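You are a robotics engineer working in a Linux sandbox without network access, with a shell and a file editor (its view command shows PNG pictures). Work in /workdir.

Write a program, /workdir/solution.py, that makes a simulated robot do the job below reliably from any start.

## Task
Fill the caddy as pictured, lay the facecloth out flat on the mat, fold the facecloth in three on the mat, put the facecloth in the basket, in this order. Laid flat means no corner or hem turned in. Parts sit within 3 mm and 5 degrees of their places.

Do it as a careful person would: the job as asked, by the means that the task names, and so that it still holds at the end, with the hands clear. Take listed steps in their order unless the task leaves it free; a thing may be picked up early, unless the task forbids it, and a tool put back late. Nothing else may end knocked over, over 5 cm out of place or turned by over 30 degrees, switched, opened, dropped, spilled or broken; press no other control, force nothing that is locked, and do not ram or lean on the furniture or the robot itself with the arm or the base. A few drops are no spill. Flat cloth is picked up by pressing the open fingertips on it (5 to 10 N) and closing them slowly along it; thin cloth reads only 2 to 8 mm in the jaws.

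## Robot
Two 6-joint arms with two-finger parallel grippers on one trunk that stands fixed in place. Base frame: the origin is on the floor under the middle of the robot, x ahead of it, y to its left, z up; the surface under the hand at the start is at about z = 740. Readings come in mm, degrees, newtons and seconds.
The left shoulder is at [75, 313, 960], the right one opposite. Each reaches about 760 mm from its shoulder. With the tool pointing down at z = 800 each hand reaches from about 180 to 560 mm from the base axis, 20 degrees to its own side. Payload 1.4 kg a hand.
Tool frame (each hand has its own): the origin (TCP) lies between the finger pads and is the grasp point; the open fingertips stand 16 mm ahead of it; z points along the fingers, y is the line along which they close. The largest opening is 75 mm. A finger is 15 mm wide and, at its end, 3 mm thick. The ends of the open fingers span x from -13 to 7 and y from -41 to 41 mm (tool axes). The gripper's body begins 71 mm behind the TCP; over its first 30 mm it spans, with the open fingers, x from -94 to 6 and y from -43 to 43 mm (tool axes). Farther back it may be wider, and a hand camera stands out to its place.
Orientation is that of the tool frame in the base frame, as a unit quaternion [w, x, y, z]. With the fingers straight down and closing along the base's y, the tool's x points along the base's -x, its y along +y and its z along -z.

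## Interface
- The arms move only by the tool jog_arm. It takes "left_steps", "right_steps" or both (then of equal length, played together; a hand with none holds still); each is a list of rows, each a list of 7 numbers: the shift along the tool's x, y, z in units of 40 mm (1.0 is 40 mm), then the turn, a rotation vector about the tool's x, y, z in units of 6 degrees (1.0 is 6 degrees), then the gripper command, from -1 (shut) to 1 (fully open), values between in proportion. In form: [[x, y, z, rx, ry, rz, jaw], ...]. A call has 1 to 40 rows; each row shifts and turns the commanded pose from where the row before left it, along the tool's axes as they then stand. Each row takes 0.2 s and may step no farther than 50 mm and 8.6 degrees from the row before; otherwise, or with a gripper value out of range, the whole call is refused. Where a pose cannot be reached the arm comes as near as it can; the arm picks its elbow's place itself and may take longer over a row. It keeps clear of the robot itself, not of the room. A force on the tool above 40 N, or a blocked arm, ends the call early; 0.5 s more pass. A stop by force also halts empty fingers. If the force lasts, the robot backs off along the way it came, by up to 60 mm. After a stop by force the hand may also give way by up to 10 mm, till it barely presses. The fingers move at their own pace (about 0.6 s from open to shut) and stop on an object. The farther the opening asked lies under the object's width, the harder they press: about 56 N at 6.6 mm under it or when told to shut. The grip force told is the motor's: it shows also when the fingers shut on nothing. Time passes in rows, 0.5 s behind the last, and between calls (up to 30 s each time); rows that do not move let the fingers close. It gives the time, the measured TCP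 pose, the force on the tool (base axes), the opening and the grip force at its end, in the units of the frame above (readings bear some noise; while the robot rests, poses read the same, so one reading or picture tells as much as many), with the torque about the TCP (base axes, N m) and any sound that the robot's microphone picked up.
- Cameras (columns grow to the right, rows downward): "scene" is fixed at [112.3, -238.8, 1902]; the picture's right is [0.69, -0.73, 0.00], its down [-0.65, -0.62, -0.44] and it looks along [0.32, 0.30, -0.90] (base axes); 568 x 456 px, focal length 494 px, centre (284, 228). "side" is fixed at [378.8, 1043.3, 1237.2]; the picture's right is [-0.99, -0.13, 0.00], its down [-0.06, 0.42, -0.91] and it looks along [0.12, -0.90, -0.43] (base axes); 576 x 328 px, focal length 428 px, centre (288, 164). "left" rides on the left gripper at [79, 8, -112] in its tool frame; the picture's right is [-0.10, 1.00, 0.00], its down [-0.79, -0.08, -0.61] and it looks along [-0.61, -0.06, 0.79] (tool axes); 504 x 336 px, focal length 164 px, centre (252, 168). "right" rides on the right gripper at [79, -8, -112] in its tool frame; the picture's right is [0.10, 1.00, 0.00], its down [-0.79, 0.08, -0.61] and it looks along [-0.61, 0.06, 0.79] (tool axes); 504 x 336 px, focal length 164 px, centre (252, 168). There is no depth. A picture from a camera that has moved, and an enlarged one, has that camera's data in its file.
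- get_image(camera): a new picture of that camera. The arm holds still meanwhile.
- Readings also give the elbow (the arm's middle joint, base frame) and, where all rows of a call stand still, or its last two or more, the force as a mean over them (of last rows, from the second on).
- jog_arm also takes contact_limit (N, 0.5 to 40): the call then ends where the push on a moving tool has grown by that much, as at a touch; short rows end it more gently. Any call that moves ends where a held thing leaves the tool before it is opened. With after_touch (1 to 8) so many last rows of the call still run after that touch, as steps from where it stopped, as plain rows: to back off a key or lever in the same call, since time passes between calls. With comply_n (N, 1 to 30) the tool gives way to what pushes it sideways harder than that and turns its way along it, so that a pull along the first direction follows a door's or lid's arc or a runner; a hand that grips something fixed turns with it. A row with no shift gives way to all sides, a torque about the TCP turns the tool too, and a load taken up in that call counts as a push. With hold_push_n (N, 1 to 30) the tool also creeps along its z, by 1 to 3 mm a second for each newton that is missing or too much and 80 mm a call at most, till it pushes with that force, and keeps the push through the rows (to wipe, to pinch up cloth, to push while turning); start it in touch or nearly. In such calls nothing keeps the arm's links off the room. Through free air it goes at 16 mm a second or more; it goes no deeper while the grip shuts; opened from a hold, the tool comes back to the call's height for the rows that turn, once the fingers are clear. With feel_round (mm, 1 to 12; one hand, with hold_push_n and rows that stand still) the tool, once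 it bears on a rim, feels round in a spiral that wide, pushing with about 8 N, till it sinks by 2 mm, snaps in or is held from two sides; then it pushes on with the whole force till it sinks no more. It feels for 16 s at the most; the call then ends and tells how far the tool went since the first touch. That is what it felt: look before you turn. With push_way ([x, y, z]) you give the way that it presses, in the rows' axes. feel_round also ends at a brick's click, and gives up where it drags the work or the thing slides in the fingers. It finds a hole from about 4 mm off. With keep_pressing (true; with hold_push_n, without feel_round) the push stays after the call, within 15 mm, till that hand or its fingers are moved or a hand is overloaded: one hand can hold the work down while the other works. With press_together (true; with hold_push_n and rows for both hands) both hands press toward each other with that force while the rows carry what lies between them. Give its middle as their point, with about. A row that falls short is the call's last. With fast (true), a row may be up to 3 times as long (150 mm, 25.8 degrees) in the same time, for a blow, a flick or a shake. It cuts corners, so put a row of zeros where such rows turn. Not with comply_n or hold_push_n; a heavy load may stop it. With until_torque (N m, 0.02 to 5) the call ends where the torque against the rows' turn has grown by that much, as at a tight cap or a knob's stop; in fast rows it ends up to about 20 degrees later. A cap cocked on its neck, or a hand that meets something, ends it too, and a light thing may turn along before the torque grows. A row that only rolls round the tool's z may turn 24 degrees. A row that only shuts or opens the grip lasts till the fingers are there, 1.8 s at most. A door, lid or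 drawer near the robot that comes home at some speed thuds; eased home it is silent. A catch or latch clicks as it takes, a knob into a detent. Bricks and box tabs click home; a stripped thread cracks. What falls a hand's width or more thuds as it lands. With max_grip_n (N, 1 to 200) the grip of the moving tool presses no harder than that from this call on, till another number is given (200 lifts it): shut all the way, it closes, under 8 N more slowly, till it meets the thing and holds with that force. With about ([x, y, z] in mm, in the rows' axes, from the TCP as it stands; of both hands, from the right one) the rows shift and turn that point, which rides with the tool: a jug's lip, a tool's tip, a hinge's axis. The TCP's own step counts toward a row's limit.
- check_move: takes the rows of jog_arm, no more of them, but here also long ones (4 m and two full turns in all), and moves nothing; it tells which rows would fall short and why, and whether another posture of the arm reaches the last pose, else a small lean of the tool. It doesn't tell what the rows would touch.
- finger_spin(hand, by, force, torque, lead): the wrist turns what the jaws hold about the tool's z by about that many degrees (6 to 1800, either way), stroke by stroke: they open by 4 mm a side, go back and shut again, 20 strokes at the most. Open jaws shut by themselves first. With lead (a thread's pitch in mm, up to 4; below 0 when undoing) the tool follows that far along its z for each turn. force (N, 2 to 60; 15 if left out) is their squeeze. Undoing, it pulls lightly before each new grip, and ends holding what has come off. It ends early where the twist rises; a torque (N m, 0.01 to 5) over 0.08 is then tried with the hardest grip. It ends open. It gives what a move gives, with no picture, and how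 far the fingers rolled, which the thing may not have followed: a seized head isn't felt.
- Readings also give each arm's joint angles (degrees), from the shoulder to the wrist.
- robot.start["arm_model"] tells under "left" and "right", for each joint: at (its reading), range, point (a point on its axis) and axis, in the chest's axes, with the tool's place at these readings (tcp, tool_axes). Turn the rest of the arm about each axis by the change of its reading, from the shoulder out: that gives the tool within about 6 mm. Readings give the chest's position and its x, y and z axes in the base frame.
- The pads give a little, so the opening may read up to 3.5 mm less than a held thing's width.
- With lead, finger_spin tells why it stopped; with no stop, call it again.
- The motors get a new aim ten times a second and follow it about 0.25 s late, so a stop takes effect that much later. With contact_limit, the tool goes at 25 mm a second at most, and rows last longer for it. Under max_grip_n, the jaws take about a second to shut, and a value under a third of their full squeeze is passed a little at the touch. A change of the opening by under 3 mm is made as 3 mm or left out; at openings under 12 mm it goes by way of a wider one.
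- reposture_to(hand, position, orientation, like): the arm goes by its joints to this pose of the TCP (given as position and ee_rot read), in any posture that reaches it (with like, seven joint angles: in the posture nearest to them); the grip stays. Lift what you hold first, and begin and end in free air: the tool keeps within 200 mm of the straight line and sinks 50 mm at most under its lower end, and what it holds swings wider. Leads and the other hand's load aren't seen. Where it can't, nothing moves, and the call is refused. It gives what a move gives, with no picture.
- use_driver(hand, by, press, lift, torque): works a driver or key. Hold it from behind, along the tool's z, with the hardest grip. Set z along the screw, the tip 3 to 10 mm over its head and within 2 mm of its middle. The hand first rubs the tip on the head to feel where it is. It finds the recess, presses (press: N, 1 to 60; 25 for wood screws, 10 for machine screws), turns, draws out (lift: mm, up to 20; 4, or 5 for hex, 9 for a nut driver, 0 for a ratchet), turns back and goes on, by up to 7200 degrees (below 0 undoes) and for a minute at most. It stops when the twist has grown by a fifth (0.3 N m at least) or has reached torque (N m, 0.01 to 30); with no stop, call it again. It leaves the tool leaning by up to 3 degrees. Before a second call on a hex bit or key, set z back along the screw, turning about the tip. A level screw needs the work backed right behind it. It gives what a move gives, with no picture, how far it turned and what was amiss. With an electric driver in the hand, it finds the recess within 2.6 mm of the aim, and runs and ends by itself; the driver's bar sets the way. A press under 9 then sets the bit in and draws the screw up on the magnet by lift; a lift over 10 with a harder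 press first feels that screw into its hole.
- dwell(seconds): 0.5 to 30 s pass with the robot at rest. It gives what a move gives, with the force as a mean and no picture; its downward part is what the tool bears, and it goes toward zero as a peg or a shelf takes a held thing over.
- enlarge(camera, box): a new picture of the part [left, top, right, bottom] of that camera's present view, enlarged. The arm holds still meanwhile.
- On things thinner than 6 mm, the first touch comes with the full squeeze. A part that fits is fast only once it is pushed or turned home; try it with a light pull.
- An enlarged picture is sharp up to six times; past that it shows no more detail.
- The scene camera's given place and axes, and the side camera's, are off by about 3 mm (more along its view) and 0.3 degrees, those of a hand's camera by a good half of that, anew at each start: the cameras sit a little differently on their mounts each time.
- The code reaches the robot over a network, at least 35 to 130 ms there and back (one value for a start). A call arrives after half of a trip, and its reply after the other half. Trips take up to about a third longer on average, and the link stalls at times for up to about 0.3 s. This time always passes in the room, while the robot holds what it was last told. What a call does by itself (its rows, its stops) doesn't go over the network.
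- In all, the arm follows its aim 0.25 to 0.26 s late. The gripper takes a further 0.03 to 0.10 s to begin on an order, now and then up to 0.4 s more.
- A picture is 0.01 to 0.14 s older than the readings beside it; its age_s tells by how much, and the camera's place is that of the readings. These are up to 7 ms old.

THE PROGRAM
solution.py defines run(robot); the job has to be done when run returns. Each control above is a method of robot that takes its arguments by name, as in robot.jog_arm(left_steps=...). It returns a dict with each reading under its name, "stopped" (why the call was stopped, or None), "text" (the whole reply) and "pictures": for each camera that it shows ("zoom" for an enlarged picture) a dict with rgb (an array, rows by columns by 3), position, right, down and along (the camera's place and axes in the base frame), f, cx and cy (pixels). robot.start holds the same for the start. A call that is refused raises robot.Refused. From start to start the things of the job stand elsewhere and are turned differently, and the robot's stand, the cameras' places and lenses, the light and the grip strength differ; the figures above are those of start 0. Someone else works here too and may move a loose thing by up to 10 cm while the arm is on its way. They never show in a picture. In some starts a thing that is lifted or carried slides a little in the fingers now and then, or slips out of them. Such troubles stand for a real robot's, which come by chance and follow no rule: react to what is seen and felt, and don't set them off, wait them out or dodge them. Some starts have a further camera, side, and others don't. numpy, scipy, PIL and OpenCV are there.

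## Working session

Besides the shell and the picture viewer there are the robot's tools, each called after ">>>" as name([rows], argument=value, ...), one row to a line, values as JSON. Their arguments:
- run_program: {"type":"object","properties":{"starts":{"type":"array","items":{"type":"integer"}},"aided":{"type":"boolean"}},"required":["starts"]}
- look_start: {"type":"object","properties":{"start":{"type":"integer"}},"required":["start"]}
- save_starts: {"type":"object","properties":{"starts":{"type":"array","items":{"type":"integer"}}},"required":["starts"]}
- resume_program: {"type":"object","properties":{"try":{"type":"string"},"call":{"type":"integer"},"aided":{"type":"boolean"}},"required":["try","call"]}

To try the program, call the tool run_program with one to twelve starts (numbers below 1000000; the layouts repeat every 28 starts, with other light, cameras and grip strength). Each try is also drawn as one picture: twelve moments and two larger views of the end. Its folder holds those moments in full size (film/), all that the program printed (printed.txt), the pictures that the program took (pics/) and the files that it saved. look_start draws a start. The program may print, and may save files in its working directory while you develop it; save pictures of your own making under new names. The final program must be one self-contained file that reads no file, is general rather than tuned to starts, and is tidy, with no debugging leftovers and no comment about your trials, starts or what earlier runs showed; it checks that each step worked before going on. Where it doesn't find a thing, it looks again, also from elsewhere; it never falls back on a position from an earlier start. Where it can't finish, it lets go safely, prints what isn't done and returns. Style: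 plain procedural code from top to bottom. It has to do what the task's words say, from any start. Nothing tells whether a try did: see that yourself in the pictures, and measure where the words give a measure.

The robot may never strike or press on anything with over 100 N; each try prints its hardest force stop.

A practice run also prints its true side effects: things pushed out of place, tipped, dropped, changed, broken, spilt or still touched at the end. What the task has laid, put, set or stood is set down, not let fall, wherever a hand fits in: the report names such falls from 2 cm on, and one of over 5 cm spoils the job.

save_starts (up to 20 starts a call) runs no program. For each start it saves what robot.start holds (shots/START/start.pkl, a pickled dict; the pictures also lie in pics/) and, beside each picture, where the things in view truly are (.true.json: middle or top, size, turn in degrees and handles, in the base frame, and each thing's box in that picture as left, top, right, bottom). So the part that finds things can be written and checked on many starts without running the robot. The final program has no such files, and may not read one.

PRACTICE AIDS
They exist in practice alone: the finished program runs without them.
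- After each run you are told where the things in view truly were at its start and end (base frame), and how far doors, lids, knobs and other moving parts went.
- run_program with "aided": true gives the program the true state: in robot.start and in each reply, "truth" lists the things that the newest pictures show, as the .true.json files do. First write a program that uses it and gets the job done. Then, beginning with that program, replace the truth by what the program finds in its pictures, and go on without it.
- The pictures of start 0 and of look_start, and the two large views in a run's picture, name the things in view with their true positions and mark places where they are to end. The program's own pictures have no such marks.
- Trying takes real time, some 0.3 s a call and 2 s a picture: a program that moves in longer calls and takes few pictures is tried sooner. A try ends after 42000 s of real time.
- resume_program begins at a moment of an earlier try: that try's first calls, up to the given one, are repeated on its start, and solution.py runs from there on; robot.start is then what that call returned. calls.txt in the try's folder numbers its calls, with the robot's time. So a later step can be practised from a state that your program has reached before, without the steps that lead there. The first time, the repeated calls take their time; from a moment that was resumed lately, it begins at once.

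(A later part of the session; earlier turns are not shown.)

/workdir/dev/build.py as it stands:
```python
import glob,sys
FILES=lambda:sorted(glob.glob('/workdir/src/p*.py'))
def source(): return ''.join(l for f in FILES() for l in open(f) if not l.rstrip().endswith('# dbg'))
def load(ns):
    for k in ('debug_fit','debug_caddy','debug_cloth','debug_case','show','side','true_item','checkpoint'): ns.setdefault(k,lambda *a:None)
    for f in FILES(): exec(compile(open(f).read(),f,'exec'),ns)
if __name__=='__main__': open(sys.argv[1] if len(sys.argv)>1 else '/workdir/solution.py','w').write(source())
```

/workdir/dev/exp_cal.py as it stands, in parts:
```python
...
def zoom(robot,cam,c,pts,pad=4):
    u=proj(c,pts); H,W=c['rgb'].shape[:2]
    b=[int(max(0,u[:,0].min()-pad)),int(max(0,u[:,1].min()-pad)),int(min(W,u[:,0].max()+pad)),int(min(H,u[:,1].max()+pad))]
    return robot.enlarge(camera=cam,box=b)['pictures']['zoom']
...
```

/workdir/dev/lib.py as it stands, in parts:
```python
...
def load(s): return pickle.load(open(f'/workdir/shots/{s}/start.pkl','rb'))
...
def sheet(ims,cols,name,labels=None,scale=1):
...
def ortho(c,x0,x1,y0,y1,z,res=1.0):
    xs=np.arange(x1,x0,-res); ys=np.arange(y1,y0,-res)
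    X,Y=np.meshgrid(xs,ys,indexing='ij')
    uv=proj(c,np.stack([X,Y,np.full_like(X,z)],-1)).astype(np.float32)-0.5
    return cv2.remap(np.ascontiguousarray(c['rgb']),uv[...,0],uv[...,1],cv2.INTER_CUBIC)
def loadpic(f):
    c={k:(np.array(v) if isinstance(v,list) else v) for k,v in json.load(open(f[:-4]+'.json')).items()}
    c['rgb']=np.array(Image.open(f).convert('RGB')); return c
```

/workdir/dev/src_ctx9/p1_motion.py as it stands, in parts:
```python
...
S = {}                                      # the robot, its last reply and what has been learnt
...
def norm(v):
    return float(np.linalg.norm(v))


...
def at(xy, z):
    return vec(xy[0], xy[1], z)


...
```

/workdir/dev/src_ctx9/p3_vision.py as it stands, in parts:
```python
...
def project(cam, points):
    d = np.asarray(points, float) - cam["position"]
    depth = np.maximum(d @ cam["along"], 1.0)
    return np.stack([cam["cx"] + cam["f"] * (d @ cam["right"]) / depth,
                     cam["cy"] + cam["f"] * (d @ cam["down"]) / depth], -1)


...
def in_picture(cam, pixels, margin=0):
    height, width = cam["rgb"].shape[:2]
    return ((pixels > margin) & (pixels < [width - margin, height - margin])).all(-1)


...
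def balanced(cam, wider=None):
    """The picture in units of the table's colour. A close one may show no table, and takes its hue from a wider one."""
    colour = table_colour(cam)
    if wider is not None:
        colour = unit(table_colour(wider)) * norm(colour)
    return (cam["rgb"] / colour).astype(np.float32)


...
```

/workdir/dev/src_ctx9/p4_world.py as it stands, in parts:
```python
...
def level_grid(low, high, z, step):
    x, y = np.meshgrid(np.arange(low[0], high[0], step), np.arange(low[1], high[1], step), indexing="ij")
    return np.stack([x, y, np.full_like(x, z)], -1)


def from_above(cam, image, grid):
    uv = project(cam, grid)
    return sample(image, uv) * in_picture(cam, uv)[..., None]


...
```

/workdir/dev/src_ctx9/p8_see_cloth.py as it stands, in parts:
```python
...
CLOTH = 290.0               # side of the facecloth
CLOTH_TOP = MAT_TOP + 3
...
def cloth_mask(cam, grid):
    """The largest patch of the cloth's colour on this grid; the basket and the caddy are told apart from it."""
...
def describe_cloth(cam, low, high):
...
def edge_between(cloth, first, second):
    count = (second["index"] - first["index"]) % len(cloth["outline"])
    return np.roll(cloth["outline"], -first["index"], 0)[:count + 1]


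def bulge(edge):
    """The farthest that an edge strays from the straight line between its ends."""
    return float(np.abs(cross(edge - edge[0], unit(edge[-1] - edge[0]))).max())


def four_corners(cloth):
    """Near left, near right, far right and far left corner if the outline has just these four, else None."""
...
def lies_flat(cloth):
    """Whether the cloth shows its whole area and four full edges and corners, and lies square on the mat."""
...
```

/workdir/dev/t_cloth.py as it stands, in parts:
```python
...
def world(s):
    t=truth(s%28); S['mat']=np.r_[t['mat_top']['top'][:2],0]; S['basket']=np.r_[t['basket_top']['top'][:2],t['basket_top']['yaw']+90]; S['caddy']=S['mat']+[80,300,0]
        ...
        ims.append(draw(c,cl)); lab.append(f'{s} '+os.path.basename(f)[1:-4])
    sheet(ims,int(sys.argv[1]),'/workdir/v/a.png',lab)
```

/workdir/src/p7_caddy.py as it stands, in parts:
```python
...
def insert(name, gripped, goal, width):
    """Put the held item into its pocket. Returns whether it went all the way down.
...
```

```bash
cd /workdir && cat src/p3*.py; sed -n 1,140p src/p4*.py; cat dev/h.py
```

```text
# ---------------------------------------------------------------- cameras and edge fitting

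def camera_axes(cam):
    return Rotation.from_matrix(np.array([cam["right"], cam["down"], cam["along"]]).T).as_matrix()


def placed(cam, position, axes):
    return dict(cam, position=position, right=axes[:, 0], down=axes[:, 1], along=axes[:, 2])


def project(cam, points):
    d = np.asarray(points, float) - cam["position"]
    depth = np.maximum(d @ cam["along"], 1.0)
    return np.stack([cam["cx"] + cam["f"] * (d @ cam["right"]) / depth,
                     cam["cy"] + cam["f"] * (d @ cam["down"]) / depth], -1)


def on_level(cam, pixels, z):
    """Where the rays through these pixels meet the height z."""
    uv = (np.asarray(pixels, float) - [cam["cx"], cam["cy"]]) / cam["f"]
    rays = uv[..., :1] * cam["right"] + uv[..., 1:] * cam["down"] + cam["along"]
    return cam["position"] + rays * (z - cam["position"][2]) / np.minimum(rays[..., 2:], -1e-3)


def in_picture(cam, pixels, margin=0):
    height, width = cam["rgb"].shape[:2]
    return ((pixels > margin) & (pixels < [width - margin, height - margin])).all(-1)


def sample(image, pixels):
    uv = (pixels - 0.5).astype(np.float32)
    return cv2.remap(image, uv[..., 0], uv[..., 1], cv2.INTER_LINEAR, borderMode=cv2.BORDER_REPLICATE)


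def table_colour(cam):
    """The commonest pale, nearly grey colour in the picture."""
    pixels = cam["rgb"][::3, ::3].reshape(-1, 3) + 1.0
    light = pixels.mean(1)
    grey = pixels.min(1) > 0.62 * pixels.max(1)
    pale = grey & (light > 0.6 * np.percentile(light, 95))
    return np.median(pixels[pale], axis=0) if pale.sum() > 100 else np.full(3, np.median(light))


def balanced(cam, wider=None):
    """The picture in units of the table's colour. A close one may show no table, and takes its hue from a wider one."""
    colour = table_colour(cam)
    if wider is not None:
        colour = unit(table_colour(wider)) * norm(colour)
    return (cam["rgb"] / colour).astype(np.float32)


def segment(a, b, spacing):
    """Points along an edge and its direction; the inside lies to the left, seen from outside the body."""
    count = max(2, int(norm(b - a) / spacing))
    share = (np.arange(count)[:, None] + 0.5) / count
    return np.stack([a + share * (b - a), np.tile(unit(b - a), (count, 1))], 1)


def rectangle(sx, sy, z, spacing, y=0.0):
    c = [vec(a * sx / 2, y + b * sy / 2, z) for a, b in ((1, 1), (-1, 1), (-1, -1), (1, -1))]
    return [segment(c[i], c[(i + 1) % 4], spacing) for i in range(4)]


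def circle(radius, z, count, y=0.0):
    a = np.linspace(0, 2 * np.pi, count, endpoint=False)
    return np.stack([np.c_[radius * np.cos(a), y + radius * np.sin(a), z + 0 * a],
                     np.c_[-np.sin(a), np.cos(a), 0 * a]], 1)


def posed(edges, origin, R):
    return np.stack([edges[:, 0] @ R.T + origin, edges[:, 1] @ R.T], 1)


def edge_pixels(cam, edges):
    """The edge points in the picture and their outward normals."""
    uv = project(cam, edges[:, 0])
    along = project(cam, edges[:, 0] + 0.2 * edges[:, 1]) - uv
    along /= np.linalg.norm(along, axis=1, keepdims=True) + 1e-9
    return uv, np.c_[-along[:, 1], along[:, 0]]


def search_edges(image, uv, normals, reach, kinds, score):
    """For each point the offset along its normal of the best edge within reach, and its strength."""
    offsets = np.arange(-reach - 3.5, reach + 3.51, 0.5)
    lines = sample(image, uv[:, None] + normals[:, None] * offsets[:, None])
    wide = ndimage.uniform_filter1d(lines, 3, axis=1)
    step = ndimage.gaussian_filter1d(lines, 1.6, axis=1, order=1)[:, 6:-6] * 4
    size, offsets = np.linalg.norm(step, axis=-1), offsets[7:-7]
    a, b, c = size[:, :-2], size[:, 1:-1], size[:, 2:]
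    value = np.clip(score(kinds[:, None], wide[:, :-12], wide[:, 12:], step)[:, 1:-1], 0, None) * (b >= a) * (b >= c)
    best = np.arange(len(uv)), (np.sqrt(value) * (1 - 0.4 * (offsets / (reach + 1)) ** 2)).argmax(1)
    shift = np.clip(0.25 * (a - c) / np.minimum(a - 2 * b + c, -1e-6), -0.25, 0.25)
    return offsets[best[1]] + shift[best], value[best]


def fit_edges(image, model, x, spread, reaches, score, prior=None):
    """Fit the parameters x so that model(x) = (camera, edges, kinds, visible) lies on the picture's edges.

    Returns the parameters, the kinds of the visible points, which of those found their edge, and the covariance.
    """
    x, spread = np.array(x, float), np.array(spread, float)
    prior = x.copy() if prior is None else np.array(prior, float)
    for reach in reaches:
        cam, edges, kinds, visible = model(x)
        uv, normals = edge_pixels(cam, edges)
        use = visible & in_picture(cam, uv, 4)
        if use.sum() < 6:
            return x, kinds[use], np.zeros(use.sum(), bool), np.diag(spread ** 2)
        uv, normals = uv[use], normals[use]
        offset, strength = search_edges(image, uv, normals, reach, kinds[use], score)
        J = np.zeros((len(uv), len(x)))
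        for i, nudge in enumerate(np.diag(spread * 0.01)):
            cam, edges = model(x + nudge)[:2]
            J[:, i] = ((project(cam, edges[use, 0]) - uv) * normals).sum(1) * 100
        step = np.zeros(len(x))
        for scale in np.geomspace(reach / 2, max(0.5, reach / 6), 8):
            weight = np.clip(strength - 0.3, 0, 1) / (1 + ((offset - J @ step) / scale) ** 2) ** 2 / scale ** 2 / 4
            H = J.T @ (J * weight[:, None]) + np.eye(len(x))
            step = np.linalg.solve(H, J.T @ (weight * offset) + (prior - x) / spread)
        x = x + step * spread
    found = (strength > 0.5) & (np.abs(offset - J @ step) < max(1.0, reach / 2))
    return x, kinds[use], found, np.linalg.inv(H) * np.outer(spread, spread)


def edge_support(image, cam, edges, kinds, visible, score, gap):
    """How well the edges lie on the picture, judged from colours gap pixels to either side."""
    uv, normals = edge_pixels(cam, edges)
    inner, outer = sample(image, uv + gap * np.stack([-normals, normals]))
    value = np.clip(score(kinds, inner, outer, outer - inner), 0, 1.5)
    return float((value * (visible & in_picture(cam, uv, 2))).sum())


def ramp(value, low, high):
    return np.clip((value - low) / (high - low), 0, 1)


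def lightness(c):
    return c.mean(-1)


def greenness(c):
    return (c[..., 1] - c[..., 0]) / (lightness(c) + 0.05)


def yellowness(c):
    return ((c[..., 0] + c[..., 1]) / 2 - c[..., 2]) / (lightness(c) + 0.05)


# ---------------------------------------------------------------- the mat and the caddy as landmarks

MAT_SIZE, MAT_TOP = (340.0, 350.0), TABLE + 4
CADDY_SIZE, CADDY_TOP = (66.0, 170.0), TABLE + 28
POCKETS = {"shampoo": (62.0, 30.0, None), "lotion": (21.0, 30.0, None),
           "soap": (-19.0, 52.0, 20.0), "dental kit": (-60.0, 27.0, 22.0)}
MAT_EDGE, CADDY_EDGE, POCKET_EDGE = 0, 1, 2
MAT_EDGES = np.concatenate(rectangle(*MAT_SIZE, MAT_TOP, 7))
CADDY_EDGES = np.concatenate(rectangle(*CADDY_SIZE, CADDY_TOP, 4))
POCKET_EDGES = np.concatenate([circle(a / 2, CADDY_TOP, 36, y) if b is None
                               else np.concatenate(rectangle(a, b, CADDY_TOP, 2.6, y)) for y, a, b in POCKETS.values()])


def landmark_score(kinds, inner, outer, step):
    """Edge strength for the green mat on the table, the caddy's top, and its dark pockets; about 1 is clear."""
    lighter = lightness(step)
    mat = lighter / 0.1 * ramp(greenness(inner), 0.03, 0.12) * ramp(-greenness(outer), -0.12, -0.06) \
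        * ramp(lightness(outer), 0.35, 0.55) * ramp(-yellowness(outer), -0.25, -0.15)
    on_top = ramp(yellowness(inner), 0.08, 0.18) * ramp(lightness(inner), 0.35, 0.55) * ramp(greenness(inner), -0.3, -0.2)
    rim = (np.abs(lighter) / 0.15 + np.maximum(0, step[..., 2] - step[..., 1]) / 0.08) * on_top \
        * ramp(lightness(outer), 0.15, 0.25)
    pocket = lighter / 0.12 * ramp(yellowness(outer), 0.08, 0.18) * ramp(greenness(outer), -0.3, -0.2) \
        * ramp(lightness(outer) / (lightness(inner) + 0.01), 1.15, 1.5) * ramp(yellowness(inner), 0.0, 0.1)
    return np.where(kinds == MAT_EDGE, mat, np.where(kinds == CADDY_EDGE, rim, pocket))


def landmark_edges(cam, mat=None, caddy=None):
    """Edges of the mat and the caddy, each given as (x, y, yaw), as this camera sees them."""
    edges, kinds = [], []
    if mat is not None:
        e = posed(MAT_EDGES, at(mat, 0), turn(mat[2]))
        facing = (np.cross(e[:, 1], UP) * (cam["position"] - e[:, 0])).sum(1) > 0
        e[facing, 0, 2] = TABLE
        edges.append(e)
        kinds.append(np.full(len(e), MAT_EDGE))
    if caddy is not None:
        for kind, local in ((CADDY_EDGE, CADDY_EDGES), (POCKET_EDGE, POCKET_EDGES)):
            edges.append(posed(local, at(caddy, 0), turn(caddy[2])))
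            kinds.append(np.full(len(local), kind))
    edges = np.concatenate(edges)
    return cam, edges, np.concatenate(kinds), (edges[:, 0] - cam["position"]) @ cam["along"] > 30


def nudged(cam, x, pivot):
    """The camera shifted by x[:3] (mm) and turned about the pivot by x[3:] (degrees)."""
    Q = rot(np.radians(x[3:6]))
    return placed(cam, pivot + x[:3] + Q @ (cam["position"] - pivot), Q @ camera_axes(cam))


# ---------------------------------------------------------------- looking

def scene_view(points=None):
    """A new scene picture, enlarged round the points if any are given, with the camera's place put right."""
    if points is None:
        cam = S["robot"].get_image(camera="scene")["pictures"]["scene"]
    else:
        cam = enlarged("scene", S["scene"], points)
    return placed(cam, S["scene"]["position"], camera_axes(S["scene"]))


def enlarged(name, cam, points):
    size = vec(*cam["rgb"].shape[1::-1])
    uv = project(cam, points)
    low = np.clip(uv.min(0) - 3, 0, size - 24)
    high = np.clip(uv.max(0) + 3, low + 24, size)
    return S["robot"].enlarge(camera=name, box=[int(v) for v in (*low, *high)])["pictures"]["zoom"]


def block(centre, half_x, half_y, top=TABLE, yaw=0.0):
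    corners = np.array([[a * half_x, b * half_y, z] for a in (-1, 1) for b in (-1, 1) for z in (TABLE, top)])
    return corners @ turn(yaw).T + at(centre, 0)


def level_grid(low, high, z, step):
    x, y = np.meshgrid(np.arange(low[0], high[0], step), np.arange(low[1], high[1], step), indexing="ij")
    return np.stack([x, y, np.full_like(x, z)], -1)


def from_above(cam, image, grid):
    uv = project(cam, grid)
    return sample(image, uv) * in_picture(cam, uv)[..., None]


def best_matches(evidence, grid, template, half, yaws, count=1):
    """Slide and turn template(x, y), which is 1 where evidence is expected and -1 where not. Gives (score, pose)s."""
    step = grid[1, 0, 0] - grid[0, 0, 0]
    axis = np.arange(-int(half / step), int(half / step) + 1) * step
    x, y = np.meshgrid(axis, axis, indexing="ij")
    found = []
    for yaw in yaws:
        c, s = direction(yaw)
        kernel = template(c * x + s * y, c * y - s * x).astype(np.float32)
        fit = cv2.filter2D(evidence.astype(np.float32), -1, kernel / kernel.clip(0).sum(), borderType=cv2.BORDER_CONSTANT)
        index = np.unravel_index(fit.argmax(), fit.shape)
        found.append((float(fit[index]), vec(*grid[index][:2], yaw)))
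    return sorted(found, key=lambda match: -match[0])[:count]


def slab(x, y, size, margin):
    """A template: 1 on a rectangle, -1 on a margin round it."""
    out = np.maximum(np.abs(x) - size[0] / 2, np.abs(y) - size[1] / 2)
    return (out < 0) * 2.0 - (out < margin)


def guess_mat(cam):
    grid = level_grid((150, -500), (900, 500), MAT_TOP, 5)
    colours = from_above(cam, balanced(cam), grid)
    green = (greenness(colours) > 0.15) & (lightness(colours) < 0.8) & (yellowness(colours) < 0.25)
    score, pose = best_matches(green, grid, lambda x, y: slab(x, y, MAT_SIZE, 30), 290, range(-45, 45, 3))[0]
    return pose if score > 0.3 else None


def fit_mat(cam, guess):
    """The mat's pose and, from its known size, a better place for the camera."""
    def model(x):
        return landmark_edges(nudged(cam, x, cam["position"]), mat=x[6:])

    x, _, found, _ = fit_edges(balanced(cam), model, np.r_[np.zeros(6), guess], [2, 2, 5, 0.2, 0.2, 0.2, 60, 60, 10],
                               [24, 12, 6, 3, 2], landmark_score)
    return (x[6:], model(x)[0]) if found.sum() > 60 else (None, cam)


def guess_caddy(cam):
    def template(x, y):
        shape = slab(x, y, CADDY_SIZE, 12)
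        for centre, a, b in POCKETS.values():
            shape[np.hypot(x, y - centre) < a / 2 if b is None else slab(x, y - centre, (a, b), 0) > 0] = -1
        return shape

    grid = level_grid((200, -100), (850, 750), CADDY_TOP, 2.5)
    colours = from_above(cam, balanced(cam), grid)
    stone = ramp(yellowness(colours), 0.1, 0.2) * ramp(greenness(colours), -0.3, -0.15) * ramp(lightness(colours), 0.55, 0.8)
    return [pose for score, pose in best_matches(stone, grid, template, 110, range(-180, 180, 6), 8) if score > 0.25]


def fit_caddy(cam, guesses):
    image, best, most = balanced(cam), None, 110
    for guess in guesses:
# dev helpers, exec'd into the namespace of the program parts
import os, time, builtins, pickle
from PIL import Image
np.set_printoptions(precision=1,suppress=True,linewidth=200)
START=int(os.getcwd().split('start')[-1].split('_')[0]) if 'start' in os.getcwd() else -1
T0=time.time()
def print(*a):
    with open('log.txt','a') as f: builtins.print(*a,file=f)
def tr(name,r=None):
    for t in (r or S['reply']).get('truth',[]):
        if name in t['name']: return t
def show(h,tag=''):
    r=S['reply']; P,R=tool_pose(h)
    print(tag,h,r['clock'],'P',P,'lag',np.round(S['aim'][h]-angles(h),2).tolist(),'F',r.get(h+'_mean force',r[h+'_wrist_force']),'w',r[h+'_grip_width'],r[h+'_grip_force'],r['stopped'] or '')
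def keep(tag,cam):
    S['n']=S.get('n',0)+1
    Image.fromarray(cam['rgb']).save(f"s{S['n']:02d}_{tag}.png")
    pickle.dump(cam,open(f"s{S['n']:02d}_{tag}.pkl",'wb'))
def snap(tag,p,rad,cams=('side',)):
    for cam in cams:
        if cam in HANDS: r=S['robot'].get_image(camera=cam); z=r['pictures'][cam]
        else:
            if 'cams' not in S: S['cams']=dict(S['robot'].start.get('pictures',{}))
            if cam not in S['cams']: S['cams'][cam]=S['robot'].get_image(camera=cam)['pictures'][cam]
            c=S['cams'][cam]; u=project(c,p); k=c['f']*rad/norm(np.array(p)-c['position'])
            H,W=c['rgb'].shape[:2]
            r=S['robot'].enlarge(camera=cam,box=[int(max(0,u[0]-k)),int(max(0,u[1]-k*H/W)),int(min(W,u[0]+k)),int(min(H,u[1]+k*H/W))]); z=r['pictures']['zoom']
        keep(tag,z)
    t=tr('facecloth',r)
    if t: print(tag,np.array(t['own_corners']).astype(int).tolist(),t['lies_open'],t['top_z'])
    return t
def checkpoint(name):
    r=S['robot'].dwell(seconds=0.5); 
    pickle.dump({k:v for k,v in S.items() if k not in('robot','reply')},open(f'ck_{name}.pkl','wb')); print('CHECKPOINT',name,r['clock'])
def restore(robot,path):
    S.update(pickle.load(open(path,'rb'))); S['robot']=robot; S['reply']=robot.start; S['n']=0
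def _draw(cam,edges,vis,col,im):
    for p in project(cam,edges[vis,0]):
        if 0<=p[0]<im.shape[1] and 0<=p[1]<im.shape[0]: im[int(p[1]),int(p[0])]=col
def debug_fit(tag,cam,name,pose,share):
    print(tag,S.get('n',0)+1,name,None if pose is None else (pose[0],np.degrees(rotvec(pose[1]))),round(share,2))
    S['n']=S.get('n',0)+1; im=cam['rgb'].copy()
    if pose is not None:
        _,e,_,v=item_edges(cam,name,pose); _draw(cam,e,v,(0,255,0),im)
    S['dbg']=(f"s{S['n']:02d}_{tag}.png",im); Image.fromarray(im).save(S['dbg'][0])
    pickle.dump(dict(cam=cam,name=name,pose=pose,tool=tool_pose('left'),caddy=S['caddy'],mat=S['mat'],items=dict(S['items']),seated=list(S['seated']),case=S.pop('case',None)),open(f"s{S['n']:02d}_{tag}.pkl",'wb'))
def debug_caddy(m,x,found):
    print('caddy fit',np.round(x,2).tolist(),found.sum(),len(found))
    _draw(m[0],m[1],m[3],(255,0,255),S['dbg'][1]); Image.fromarray(S['dbg'][1]).save(S['dbg'][0])
def debug_cloth(cam,cloth):
    keep('cloth',cam)
    t=tr('facecloth',S['robot'].dwell(seconds=0.5)) if 'truth' in S['start'] else None
    print('LOOK',S['n'],round(S['reply']['clock']),cloth and round(cloth['area']/CLOTH**2,3),t and (np.array(t['own_corners']).astype(int).tolist(),t['lies_open'],t['top_z']))
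def side(tag,p=None,rad=220):
    cams=('side',) if 'side' in S['start']['pictures'] else ('scene',)
    snap(tag,at(S['mat'],780) if p is None else p,rad,cams)

def debug_case(view,name,pose,spread,lowest): S['case']=(pose,spread,lowest)
TN={'shampoo':'shampoo','lotion':'lotion','soap':'soap','dental kit':'dental'}
def true_item(name):
    """true foot minus the middle of the pocket's rim, and tilt"""
    c=tr('onyx caddy')
    if c: S['tc']=c
    t=tr(TN[name])
    if t is None or 'tc' not in S: return ''
    c=S['tc']; p=at(c['centre'],768)+turn(c['yaw']+90)[:,1]*POCKETS[name][0]
    return f"TRUE {np.array(t['centre'])-UP*ITEMS[name][1][2]/2-p} tilt {t.get('tilt')} yaw {t['yaw']}"
TRIES,ROUNDS=14,1
```

```bash
cd /workdir && cat > dev/t_flat.py <<'E'
# gather all scene close-ups in which the cloth passes (or nearly passes) as flat
import sys,os; sys.path.insert(0,'/workdir/dev')
from t_cloth import *
from multiprocessing import Pool
print=lambda *a:None
import builtins
def one(f):
    s=int(f.split('start')[1].split('/')[0].split('_')[0]); world(s); c=loadpic(f)
    if c['position'][2]<1500: return None
    u=project(c,at(S['mat'],747))
    if not in_picture(c,u,100): return None
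    try: cl=describe_cloth(c,S['mat'][:2]-[260,260],S['mat'][:2]+[260,260])
    except Exception as e: return None
    if cl is None or cl['area']<0.92*CLOTH**2: return None
    return f,s
if __name__=='__main__':
    fs=sorted(f for r in ('016','017','018','019','020','022','023','024','025','026','027','028','029','030','036','037','038') for f in glob.glob(f'/workdir/runs/{r}_*/pics/*zoom.png'))
    builtins.print(len(fs))
    with Pool(os.cpu_count()) as p: r=[x for x in p.map(one,fs,20) if x]
    pickle.dump(r,open('/workdir/dev/flats.pkl','wb')); builtins.print(len(r))
E
nproc; time python3 dev/t_flat.py
```

```text
2
3838
92
real	0m44.044s
user	1m1.969s
sys	0m9.512s
```

```bash
cd /workdir && cat > dev/t_flat2.py <<'E'
import sys,os; sys.path.insert(0,'/workdir/dev')
from t_cloth import *
import builtins,t_cloth
t_cloth.print=lambda *a:None
rows=[]
for f,s in pickle.load(open('/workdir/dev/flats.pkl','rb')):
    world(s); c=loadpic(f); cl=describe_cloth(c,S['mat'][:2]-[260,260],S['mat'][:2]+[260,260])
    k=four_corners(cl)
    if k is None: continue
    e=[edge_between(cl,a,b) for a,b in zip(k,k[1:]+k[:1])]
    shape=(cl["area"] > 0.95 * CLOTH ** 2 and all(norm(edge[-1] - edge[0]) > CLOTH - 22 and bulge(edge) < 14 for edge in e) and all(abs(q["angle"] - 90) < 15 and q["blunt"] < 7 for q in k))
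    if not shape: continue
    g=level_grid(cl['outline'].min(0)-10,cl['outline'].max(0)+10,CLOTH_TOP,1.0); m=cloth_mask(c,g)
    L=np.log(from_above(c,balanced(c),g)[...,:2].mean(-1)+0.02).astype(np.float32)
    inner=ndimage.binary_erosion(m,iterations=5)
    def sm(s): 
        w=ndimage.binary_erosion(m,iterations=3).astype(np.float32)
        return cv2.GaussianBlur(L*w,(0,0),s)/(cv2.GaussianBlur(w,(0,0),s)+1e-6)
    d=(sm(1.8)-sm(9))*inner
    rows.append((f,s,cl['area']/CLOTH**2,min(norm(x[-1]-x[0]) for x in e),max(bulge(x) for x in e),max(q['flaw'] for q in k),max(q['blunt'] for q in k),max(abs(q['angle']-90) for q in k),-d.min(),d.std(),lies_flat(cl),c,cl))
rows.sort(key=lambda r:-r[8])
for r in rows: builtins.print(r[0].split('runs/')[1].replace('/pics/',' ')[:-9].ljust(22),'area %.3f len %.0f bulge %.0f flaw %.2f blunt %.1f ang %.0f crease %.3f sd %.3f'%r[2:10],r[10])
ims=[];lab=[]
for r in rows[:24]:
    x,y=r[12]['centre']; ims.append(ortho(r[11],x-190,x+190,y-190,y+190,747,1.2)); lab.append(r[0].split('runs/')[1].replace('/pics/',' ').replace('_start',' ')[:-9]+' %.2f'%r[8])
sheet(ims,6,'/workdir/v/a.png',lab)
E
python3 dev/t_flat2.py | grep -v '^flat?'
```

```text
026_start187 373       area 0.958 len 272 bulge 10 flaw 0.11 blunt 3.6 ang 6 crease 0.145 sd 0.010 True
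029_start301 504       area 0.985 len 272 bulge 9 flaw 0.20 blunt 2.9 ang 5 crease 0.124 sd 0.010 True
030_start1022 243      area 0.966 len 273 bulge 9 flaw 0.22 blunt 3.9 ang 5 crease 0.115 sd 0.010 True
038_start1024 253      area 0.954 len 270 bulge 12 flaw 0.30 blunt 2.2 ang 8 crease 0.112 sd 0.008 False
038_start1033 257      area 0.968 len 279 bulge 8 flaw 0.19 blunt 2.2 ang 8 crease 0.110 sd 0.007 False
036_start1016 256      area 0.990 len 278 bulge 8 flaw 0.21 blunt 2.3 ang 6 crease 0.104 sd 0.009 True
029_start299 364       area 0.966 len 270 bulge 7 flaw 0.09 blunt 4.1 ang 4 crease 0.085 sd 0.009 True
038_start1030 247      area 0.992 len 278 bulge 9 flaw 0.15 blunt 3.0 ang 5 crease 0.082 sd 0.009 True
029_start299 484       area 0.964 len 270 bulge 8 flaw 0.10 blunt 4.1 ang 3 crease 0.081 sd 0.010 True
038_start1034 265      area 0.969 len 274 bulge 10 flaw 0.13 blunt 4.2 ang 8 crease 0.078 sd 0.011 True
038_start1025 252      area 0.983 len 274 bulge 8 flaw 0.14 blunt 3.5 ang 6 crease 0.074 sd 0.009 True
029_start287 356       area 0.969 len 272 bulge 9 flaw 0.25 blunt 3.7 ang 8 crease 0.069 sd 0.008 True
026_start217 271       area 0.970 len 270 bulge 8 flaw 0.22 blunt 3.5 ang 4 crease 0.066 sd 0.008 True
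026_start192 321       area 0.971 len 275 bulge 9 flaw 0.20 blunt 3.5 ang 7 crease 0.064 sd 0.007 False
038_start1027 276      area 0.964 len 270 bulge 12 flaw 0.23 blunt 3.6 ang 7 crease 0.064 sd 0.010 True
030_start1019 546      area 0.974 len 270 bulge 9 flaw 0.24 blunt 3.1 ang 4 crease 0.063 sd 0.009 True
026_start187 271       area 0.965 len 278 bulge 8 flaw 0.14 blunt 3.6 ang 10 crease 0.061 sd 0.007 False
029_start285 436       area 0.951 len 270 bulge 11 flaw 0.16 blunt 5.2 ang 13 crease 0.058 sd 0.007 False
038_start1033 282      area 0.984 len 283 bulge 7 flaw 0.13 blunt 4.8 ang 6 crease 0.057 sd 0.008 True
038_start1024 278      area 0.993 len 281 bulge 9 flaw 0.01 blunt 3.0 ang 3 crease 0.056 sd 0.009 True
028_start274 421       area 0.972 len 273 bulge 10 flaw 0.17 blunt 3.4 ang 6 crease 0.055 sd 0.009 True
030_start1023 242      area 0.975 len 275 bulge 10 flaw 0.14 blunt 3.7 ang 3 crease 0.055 sd 0.009 True
038_start1029 276      area 0.985 len 280 bulge 7 flaw 0.11 blunt 2.8 ang 4 crease 0.053 sd 0.007 True
026_start197 264       area 0.965 len 276 bulge 6 flaw 0.05 blunt 3.5 ang 4 crease 0.051 sd 0.009 False
038_start1031 219      area 0.971 len 274 bulge 12 flaw 0.27 blunt 3.1 ang 7 crease 0.050 sd 0.008 False
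028_start252 401       area 0.971 len 279 bulge 9 flaw 0.02 blunt 3.3 ang 6 crease 0.049 sd 0.008 True
030_start1014 250      area 0.991 len 281 bulge 10 flaw 0.09 blunt 3.5 ang 3 crease 0.049 sd 0.009 True
038_start1031 244      area 0.986 len 280 bulge 9 flaw 0.05 blunt 2.8 ang 5 crease 0.048 sd 0.009 True
029_start304 450       area 0.982 len 272 bulge 10 flaw 0.24 blunt 4.2 ang 5 crease 0.048 sd 0.009 True
029_start300 454       area 0.976 len 280 bulge 7 flaw 0.18 blunt 3.1 ang 6 crease 0.045 sd 0.008 True
029_start284 400       area 0.985 len 276 bulge 10 flaw 0.00 blunt 2.6 ang 2 crease 0.045 sd 0.010 True
037_start1012 324      area 0.991 len 279 bulge 11 flaw 0.14 blunt 3.2 ang 5 crease 0.045 sd 0.009 True
038_start1028 258      area 0.981 len 275 bulge 9 flaw 0.07 blunt 3.8 ang 6 crease 0.045 sd 0.008 True
029_start287 451       area 0.986 len 284 bulge 6 flaw 0.06 blunt 3.5 ang 8 crease 0.045 sd 0.008 True
030_start1013 257      area 0.974 len 275 bulge 9 flaw 0.24 blunt 3.2 ang 5 crease 0.044 sd 0.009 True
028_start256 420       area 0.987 len 277 bulge 10 flaw 0.15 blunt 3.7 ang 6 crease 0.043 sd 0.009 True
030_start1018 253      area 0.984 len 277 bulge 10 flaw 0.15 blunt 3.4 ang 2 crease 0.043 sd 0.009 True
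028_start261 401       area 0.980 len 280 bulge 8 flaw 0.14 blunt 3.7 ang 6 crease 0.042 sd 0.009 True
028_start259 376       area 0.979 len 281 bulge 6 flaw 0.18 blunt 4.0 ang 6 crease 0.042 sd 0.009 True
038_start1032 483      area 0.967 len 270 bulge 9 flaw 0.17 blunt 3.4 ang 9 crease 0.042 sd 0.008 True
028_start262 339       area 0.981 len 278 bulge 9 flaw 0.13 blunt 3.4 ang 7 crease 0.041 sd 0.009 True
028_start277 408       area 0.975 len 273 bulge 11 flaw 0.08 blunt 3.5 ang 3 crease 0.041 sd 0.008 True
038_start1035 254      area 0.983 len 278 bulge 9 flaw 0.11 blunt 3.5 ang 4 crease 0.041 sd 0.008 True
028_start259 422       area 0.983 len 277 bulge 8 flaw 0.08 blunt 3.9 ang 4 crease 0.041 sd 0.009 True
030_start1015 255      area 0.994 len 282 bulge 9 flaw 0.10 blunt 2.9 ang 3 crease 0.040 sd 0.008 True
026_start245 408       area 0.967 len 279 bulge 8 flaw 0.16 blunt 3.4 ang 11 crease 0.040 sd 0.007 False
029_start301 385       area 0.993 len 281 bulge 10 flaw 0.10 blunt 4.0 ang 5 crease 0.038 sd 0.009 True
026_start192 300       area 0.988 len 282 bulge 7 flaw 0.20 blunt 2.8 ang 7 crease 0.038 sd 0.007 False
030_start1017 249      area 0.976 len 275 bulge 11 flaw 0.18 blunt 3.3 ang 5 crease 0.038 sd 0.009 True
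028_start274 321       area 0.974 len 279 bulge 9 flaw 0.24 blunt 4.8 ang 5 crease 0.038 sd 0.008 True
028_start252 306       area 0.968 len 272 bulge 10 flaw 0.10 blunt 3.1 ang 6 crease 0.038 sd 0.008 True
028_start253 398       area 0.964 len 274 bulge 9 flaw 0.29 blunt 4.3 ang 6 crease 0.037 sd 0.008 False
026_start189 282       area 0.984 len 280 bulge 9 flaw 0.09 blunt 3.8 ang 4 crease 0.035 sd 0.008 True
026_start245 433       area 0.965 len 280 bulge 7 flaw 0.18 blunt 2.7 ang 3 crease 0.035 sd 0.008 True
026_start173 361       area 0.989 len 277 bulge 7 flaw 0.01 blunt 3.5 ang 5 crease 0.035 sd 0.008 True
026_start192 346       area 0.985 len 281 bulge 10 flaw 0.12 blunt 3.8 ang 7 crease 0.035 sd 0.008 True
026_start1001 312      area 0.977 len 278 bulge 8 flaw 0.16 blunt 2.8 ang 9 crease 0.033 sd 0.008 True
028_start271 397       area 0.988 len 279 bulge 7 flaw 0.09 blunt 2.8 ang 6 crease 0.033 sd 0.006 False
029_start304 325       area 0.996 len 278 bulge 9 flaw 0.08 blunt 3.1 ang 3 crease 0.033 sd 0.009 True
030_start1020 276      area 0.980 len 281 bulge 9 flaw 0.04 blunt 2.4 ang 6 crease 0.032 sd 0.008 True
028_start271 422       area 0.991 len 284 bulge 6 flaw 0.00 blunt 2.4 ang 4 crease 0.031 sd 0.008 True
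029_start305 387       area 0.980 len 279 bulge 9 flaw 0.02 blunt 2.3 ang 8 crease 0.031 sd 0.008 True
029_start281 377       area 0.977 len 282 bulge 7 flaw 0.06 blunt 3.2 ang 4 crease 0.030 sd 0.007 True
```

View /workdir/v/a.png

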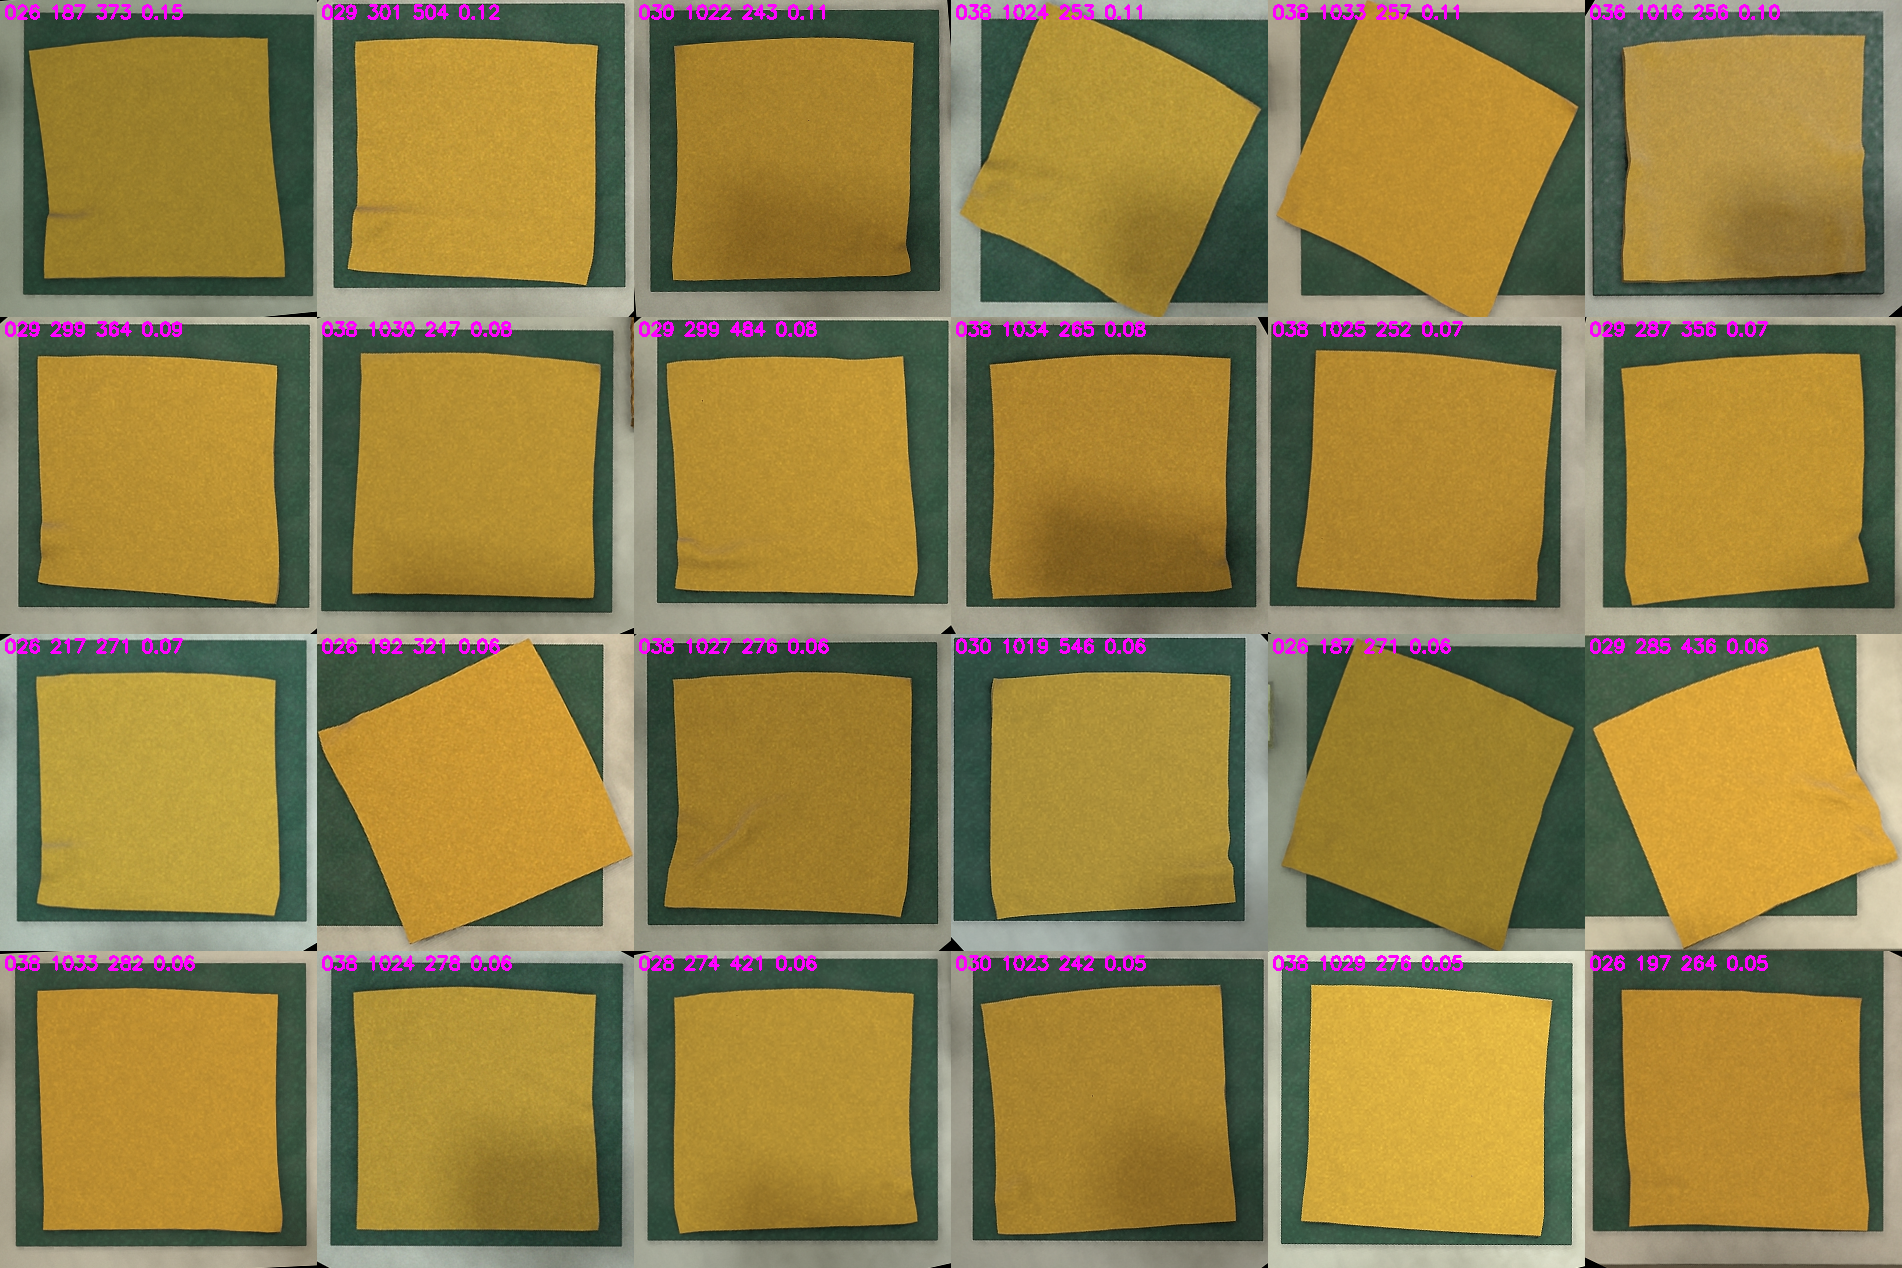

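```bash
cd /workdir && cat > dev/t_flat3.py <<'E'
import sys,os; sys.path.insert(0,'/workdir/dev')
from t_cloth import *
import builtins,t_cloth
np.set_printoptions(precision=2)
rows=[];ims=[];lab=[]
fl=pickle.load(open('/workdir/dev/flats.pkl','rb'))
for f,s in fl:
    world(s); c=loadpic(f); cl=describe_cloth(c,S['mat'][:2]-[260,260],S['mat'][:2]+[260,260])
    k=four_corners(cl)
    if k is None: builtins.print(f,'no four',len(cl['corners'])); continue
    e=[edge_between(cl,a,b) for a,b in zip(k,k[1:]+k[:1])]
    shape=(cl["area"] > 0.95 * CLOTH ** 2 and all(norm(edge[-1] - edge[0]) > CLOTH - 22 and bulge(edge) < 14 for edge in e) and all(abs(q["angle"] - 90) < 15 and q["blunt"] < 7 for q in k))
    if shape: continue
    g=level_grid(cl['outline'].min(0)-10,cl['outline'].max(0)+10,CLOTH_TOP,1.0); m=cloth_mask(c,g)
    L=np.log(from_above(c,balanced(c),g)[...,:2].mean(-1)+0.02).astype(np.float32)
    inner=ndimage.binary_erosion(m,iterations=5)
    def sm(s): 
        w=ndimage.binary_erosion(m,iterations=3).astype(np.float32)
        return cv2.GaussianBlur(L*w,(0,0),s)/(cv2.GaussianBlur(w,(0,0),s)+1e-6)
    d=(sm(1.8)-sm(9))*inner
    t=f.split('runs/')[1].replace('/pics/',' ').replace('_start',' ')[:-9]
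    builtins.print(t.ljust(14),'area %.3f len %.0f bulge %.0f flaw %.2f blunt %.1f ang %.0f crease %.3f'%(cl['area']/CLOTH**2,min(norm(x[-1]-x[0]) for x in e),max(bulge(x) for x in e),max(q['flaw'] for q in k),max(q['blunt'] for q in k),max(abs(q['angle']-90) for q in k),-d.min()),'excess %.1f'%max(len(x)-norm(x[-1]-x[0]) for x in e))
    x,y=cl['centre']; ims.append(ortho(c,x-190,x+190,y-190,y+190,747,1.2)); lab.append(t)
sheet(ims,6,'/workdir/v/a.png',lab)
E
python3 dev/t_flat3.py
```

```text
026 1001 286   area 0.951 len 262 bulge 18 flaw 0.83 blunt 4.4 ang 11 crease 0.077 excess 10.8
026 173 285    area 0.949 len 248 bulge 17 flaw 0.64 blunt 3.6 ang 20 crease 0.099 excess 7.6
026 173 311    area 0.937 len 267 bulge 8 flaw 0.10 blunt 2.2 ang 5 crease 0.118 excess 3.4
026 173 336    area 0.947 len 256 bulge 9 flaw 0.28 blunt 2.2 ang 8 crease 0.140 excess 4.9
026 187 297    area 0.943 len 258 bulge 14 flaw 0.07 blunt 2.3 ang 2 crease 0.239 excess 7.3
028 253 373    area 0.952 len 262 bulge 16 flaw 1.00 blunt 3.6 ang 21 crease 0.082 excess 5.9
028 259 397    area 0.937 len 272 bulge 6 flaw 0.17 blunt 3.3 ang 5 crease 0.073 excess 3.8
028 277 383    area 0.948 len 262 bulge 11 flaw 0.86 blunt 7.8 ang 3 crease 0.061 excess 5.9
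029 281 352    area 0.938 len 272 bulge 13 flaw 0.23 blunt 3.6 ang 8 crease 0.047 excess 3.5
029 299 459    area 0.936 len 245 bulge 12 flaw 0.12 blunt 3.5 ang 9 crease 0.141 excess 5.0
029 300 333    area 0.969 len 260 bulge 18 flaw 1.02 blunt 3.7 ang 29 crease 0.070 excess 6.3
029 300 358    area 0.948 len 241 bulge 21 flaw 1.30 blunt 3.3 ang 28 crease 0.052 excess 10.4
029 300 429    area 0.968 len 249 bulge 24 flaw 1.30 blunt 2.8 ang 29 crease 0.042 excess 8.9
029 301 360    area 0.947 len 237 bulge 24 flaw 1.30 blunt 3.7 ang 17 crease 0.098 excess 11.1
029 301 479    area 0.929 len 258 bulge 12 flaw 0.30 blunt 3.9 ang 4 crease 0.185 excess 7.1
030 1015 230   area 0.962 len 267 bulge 13 flaw 0.19 blunt 5.3 ang 14 crease 0.068 excess 4.0
030 1019 297   area 0.961 len 255 bulge 9 flaw 0.42 blunt 3.9 ang 7 crease 0.214 excess 7.9
030 1022 218   area 0.933 len 268 bulge 12 flaw 0.20 blunt 3.5 ang 6 crease 0.066 excess 3.5
030 1023 217   area 0.943 len 266 bulge 16 flaw 1.00 blunt 10.3 ang 22 crease 0.127 excess 9.4
038 1025 227   area 0.951 len 265 bulge 12 flaw 0.29 blunt 2.7 ang 9 crease 0.070 excess 3.7
038 1026 243   area 0.946 len 270 bulge 8 flaw 0.30 blunt 3.3 ang 5 crease 0.137 excess 2.9
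038 1026 268   area 0.965 len 266 bulge 15 flaw 1.27 blunt 5.5 ang 16 crease 0.188 excess 6.8
038 1027 251   area 0.952 len 268 bulge 14 flaw 0.52 blunt 5.8 ang 4 crease 0.150 excess 8.8
038 1028 233   area 0.926 len 263 bulge 16 flaw 0.92 blunt 8.0 ang 22 crease 0.153 excess 10.4
038 1029 251   area 0.930 len 267 bulge 16 flaw 0.31 blunt 4.6 ang 9 crease 0.106 excess 8.2
038 1030 222   area 0.938 len 266 bulge 12 flaw 0.44 blunt 3.7 ang 6 crease 0.214 excess 4.3
038 1032 411   area 0.962 len 266 bulge 19 flaw 0.66 blunt 4.2 ang 10 crease 0.064 excess 5.5
038 1034 240   area 0.938 len 249 bulge 19 flaw 1.11 blunt 3.0 ang 20 crease 0.189 excess 11.0
038 1035 229   area 0.939 len 259 bulge 21 flaw 1.11 blunt 8.7 ang 26 crease 0.087 excess 10.5
```

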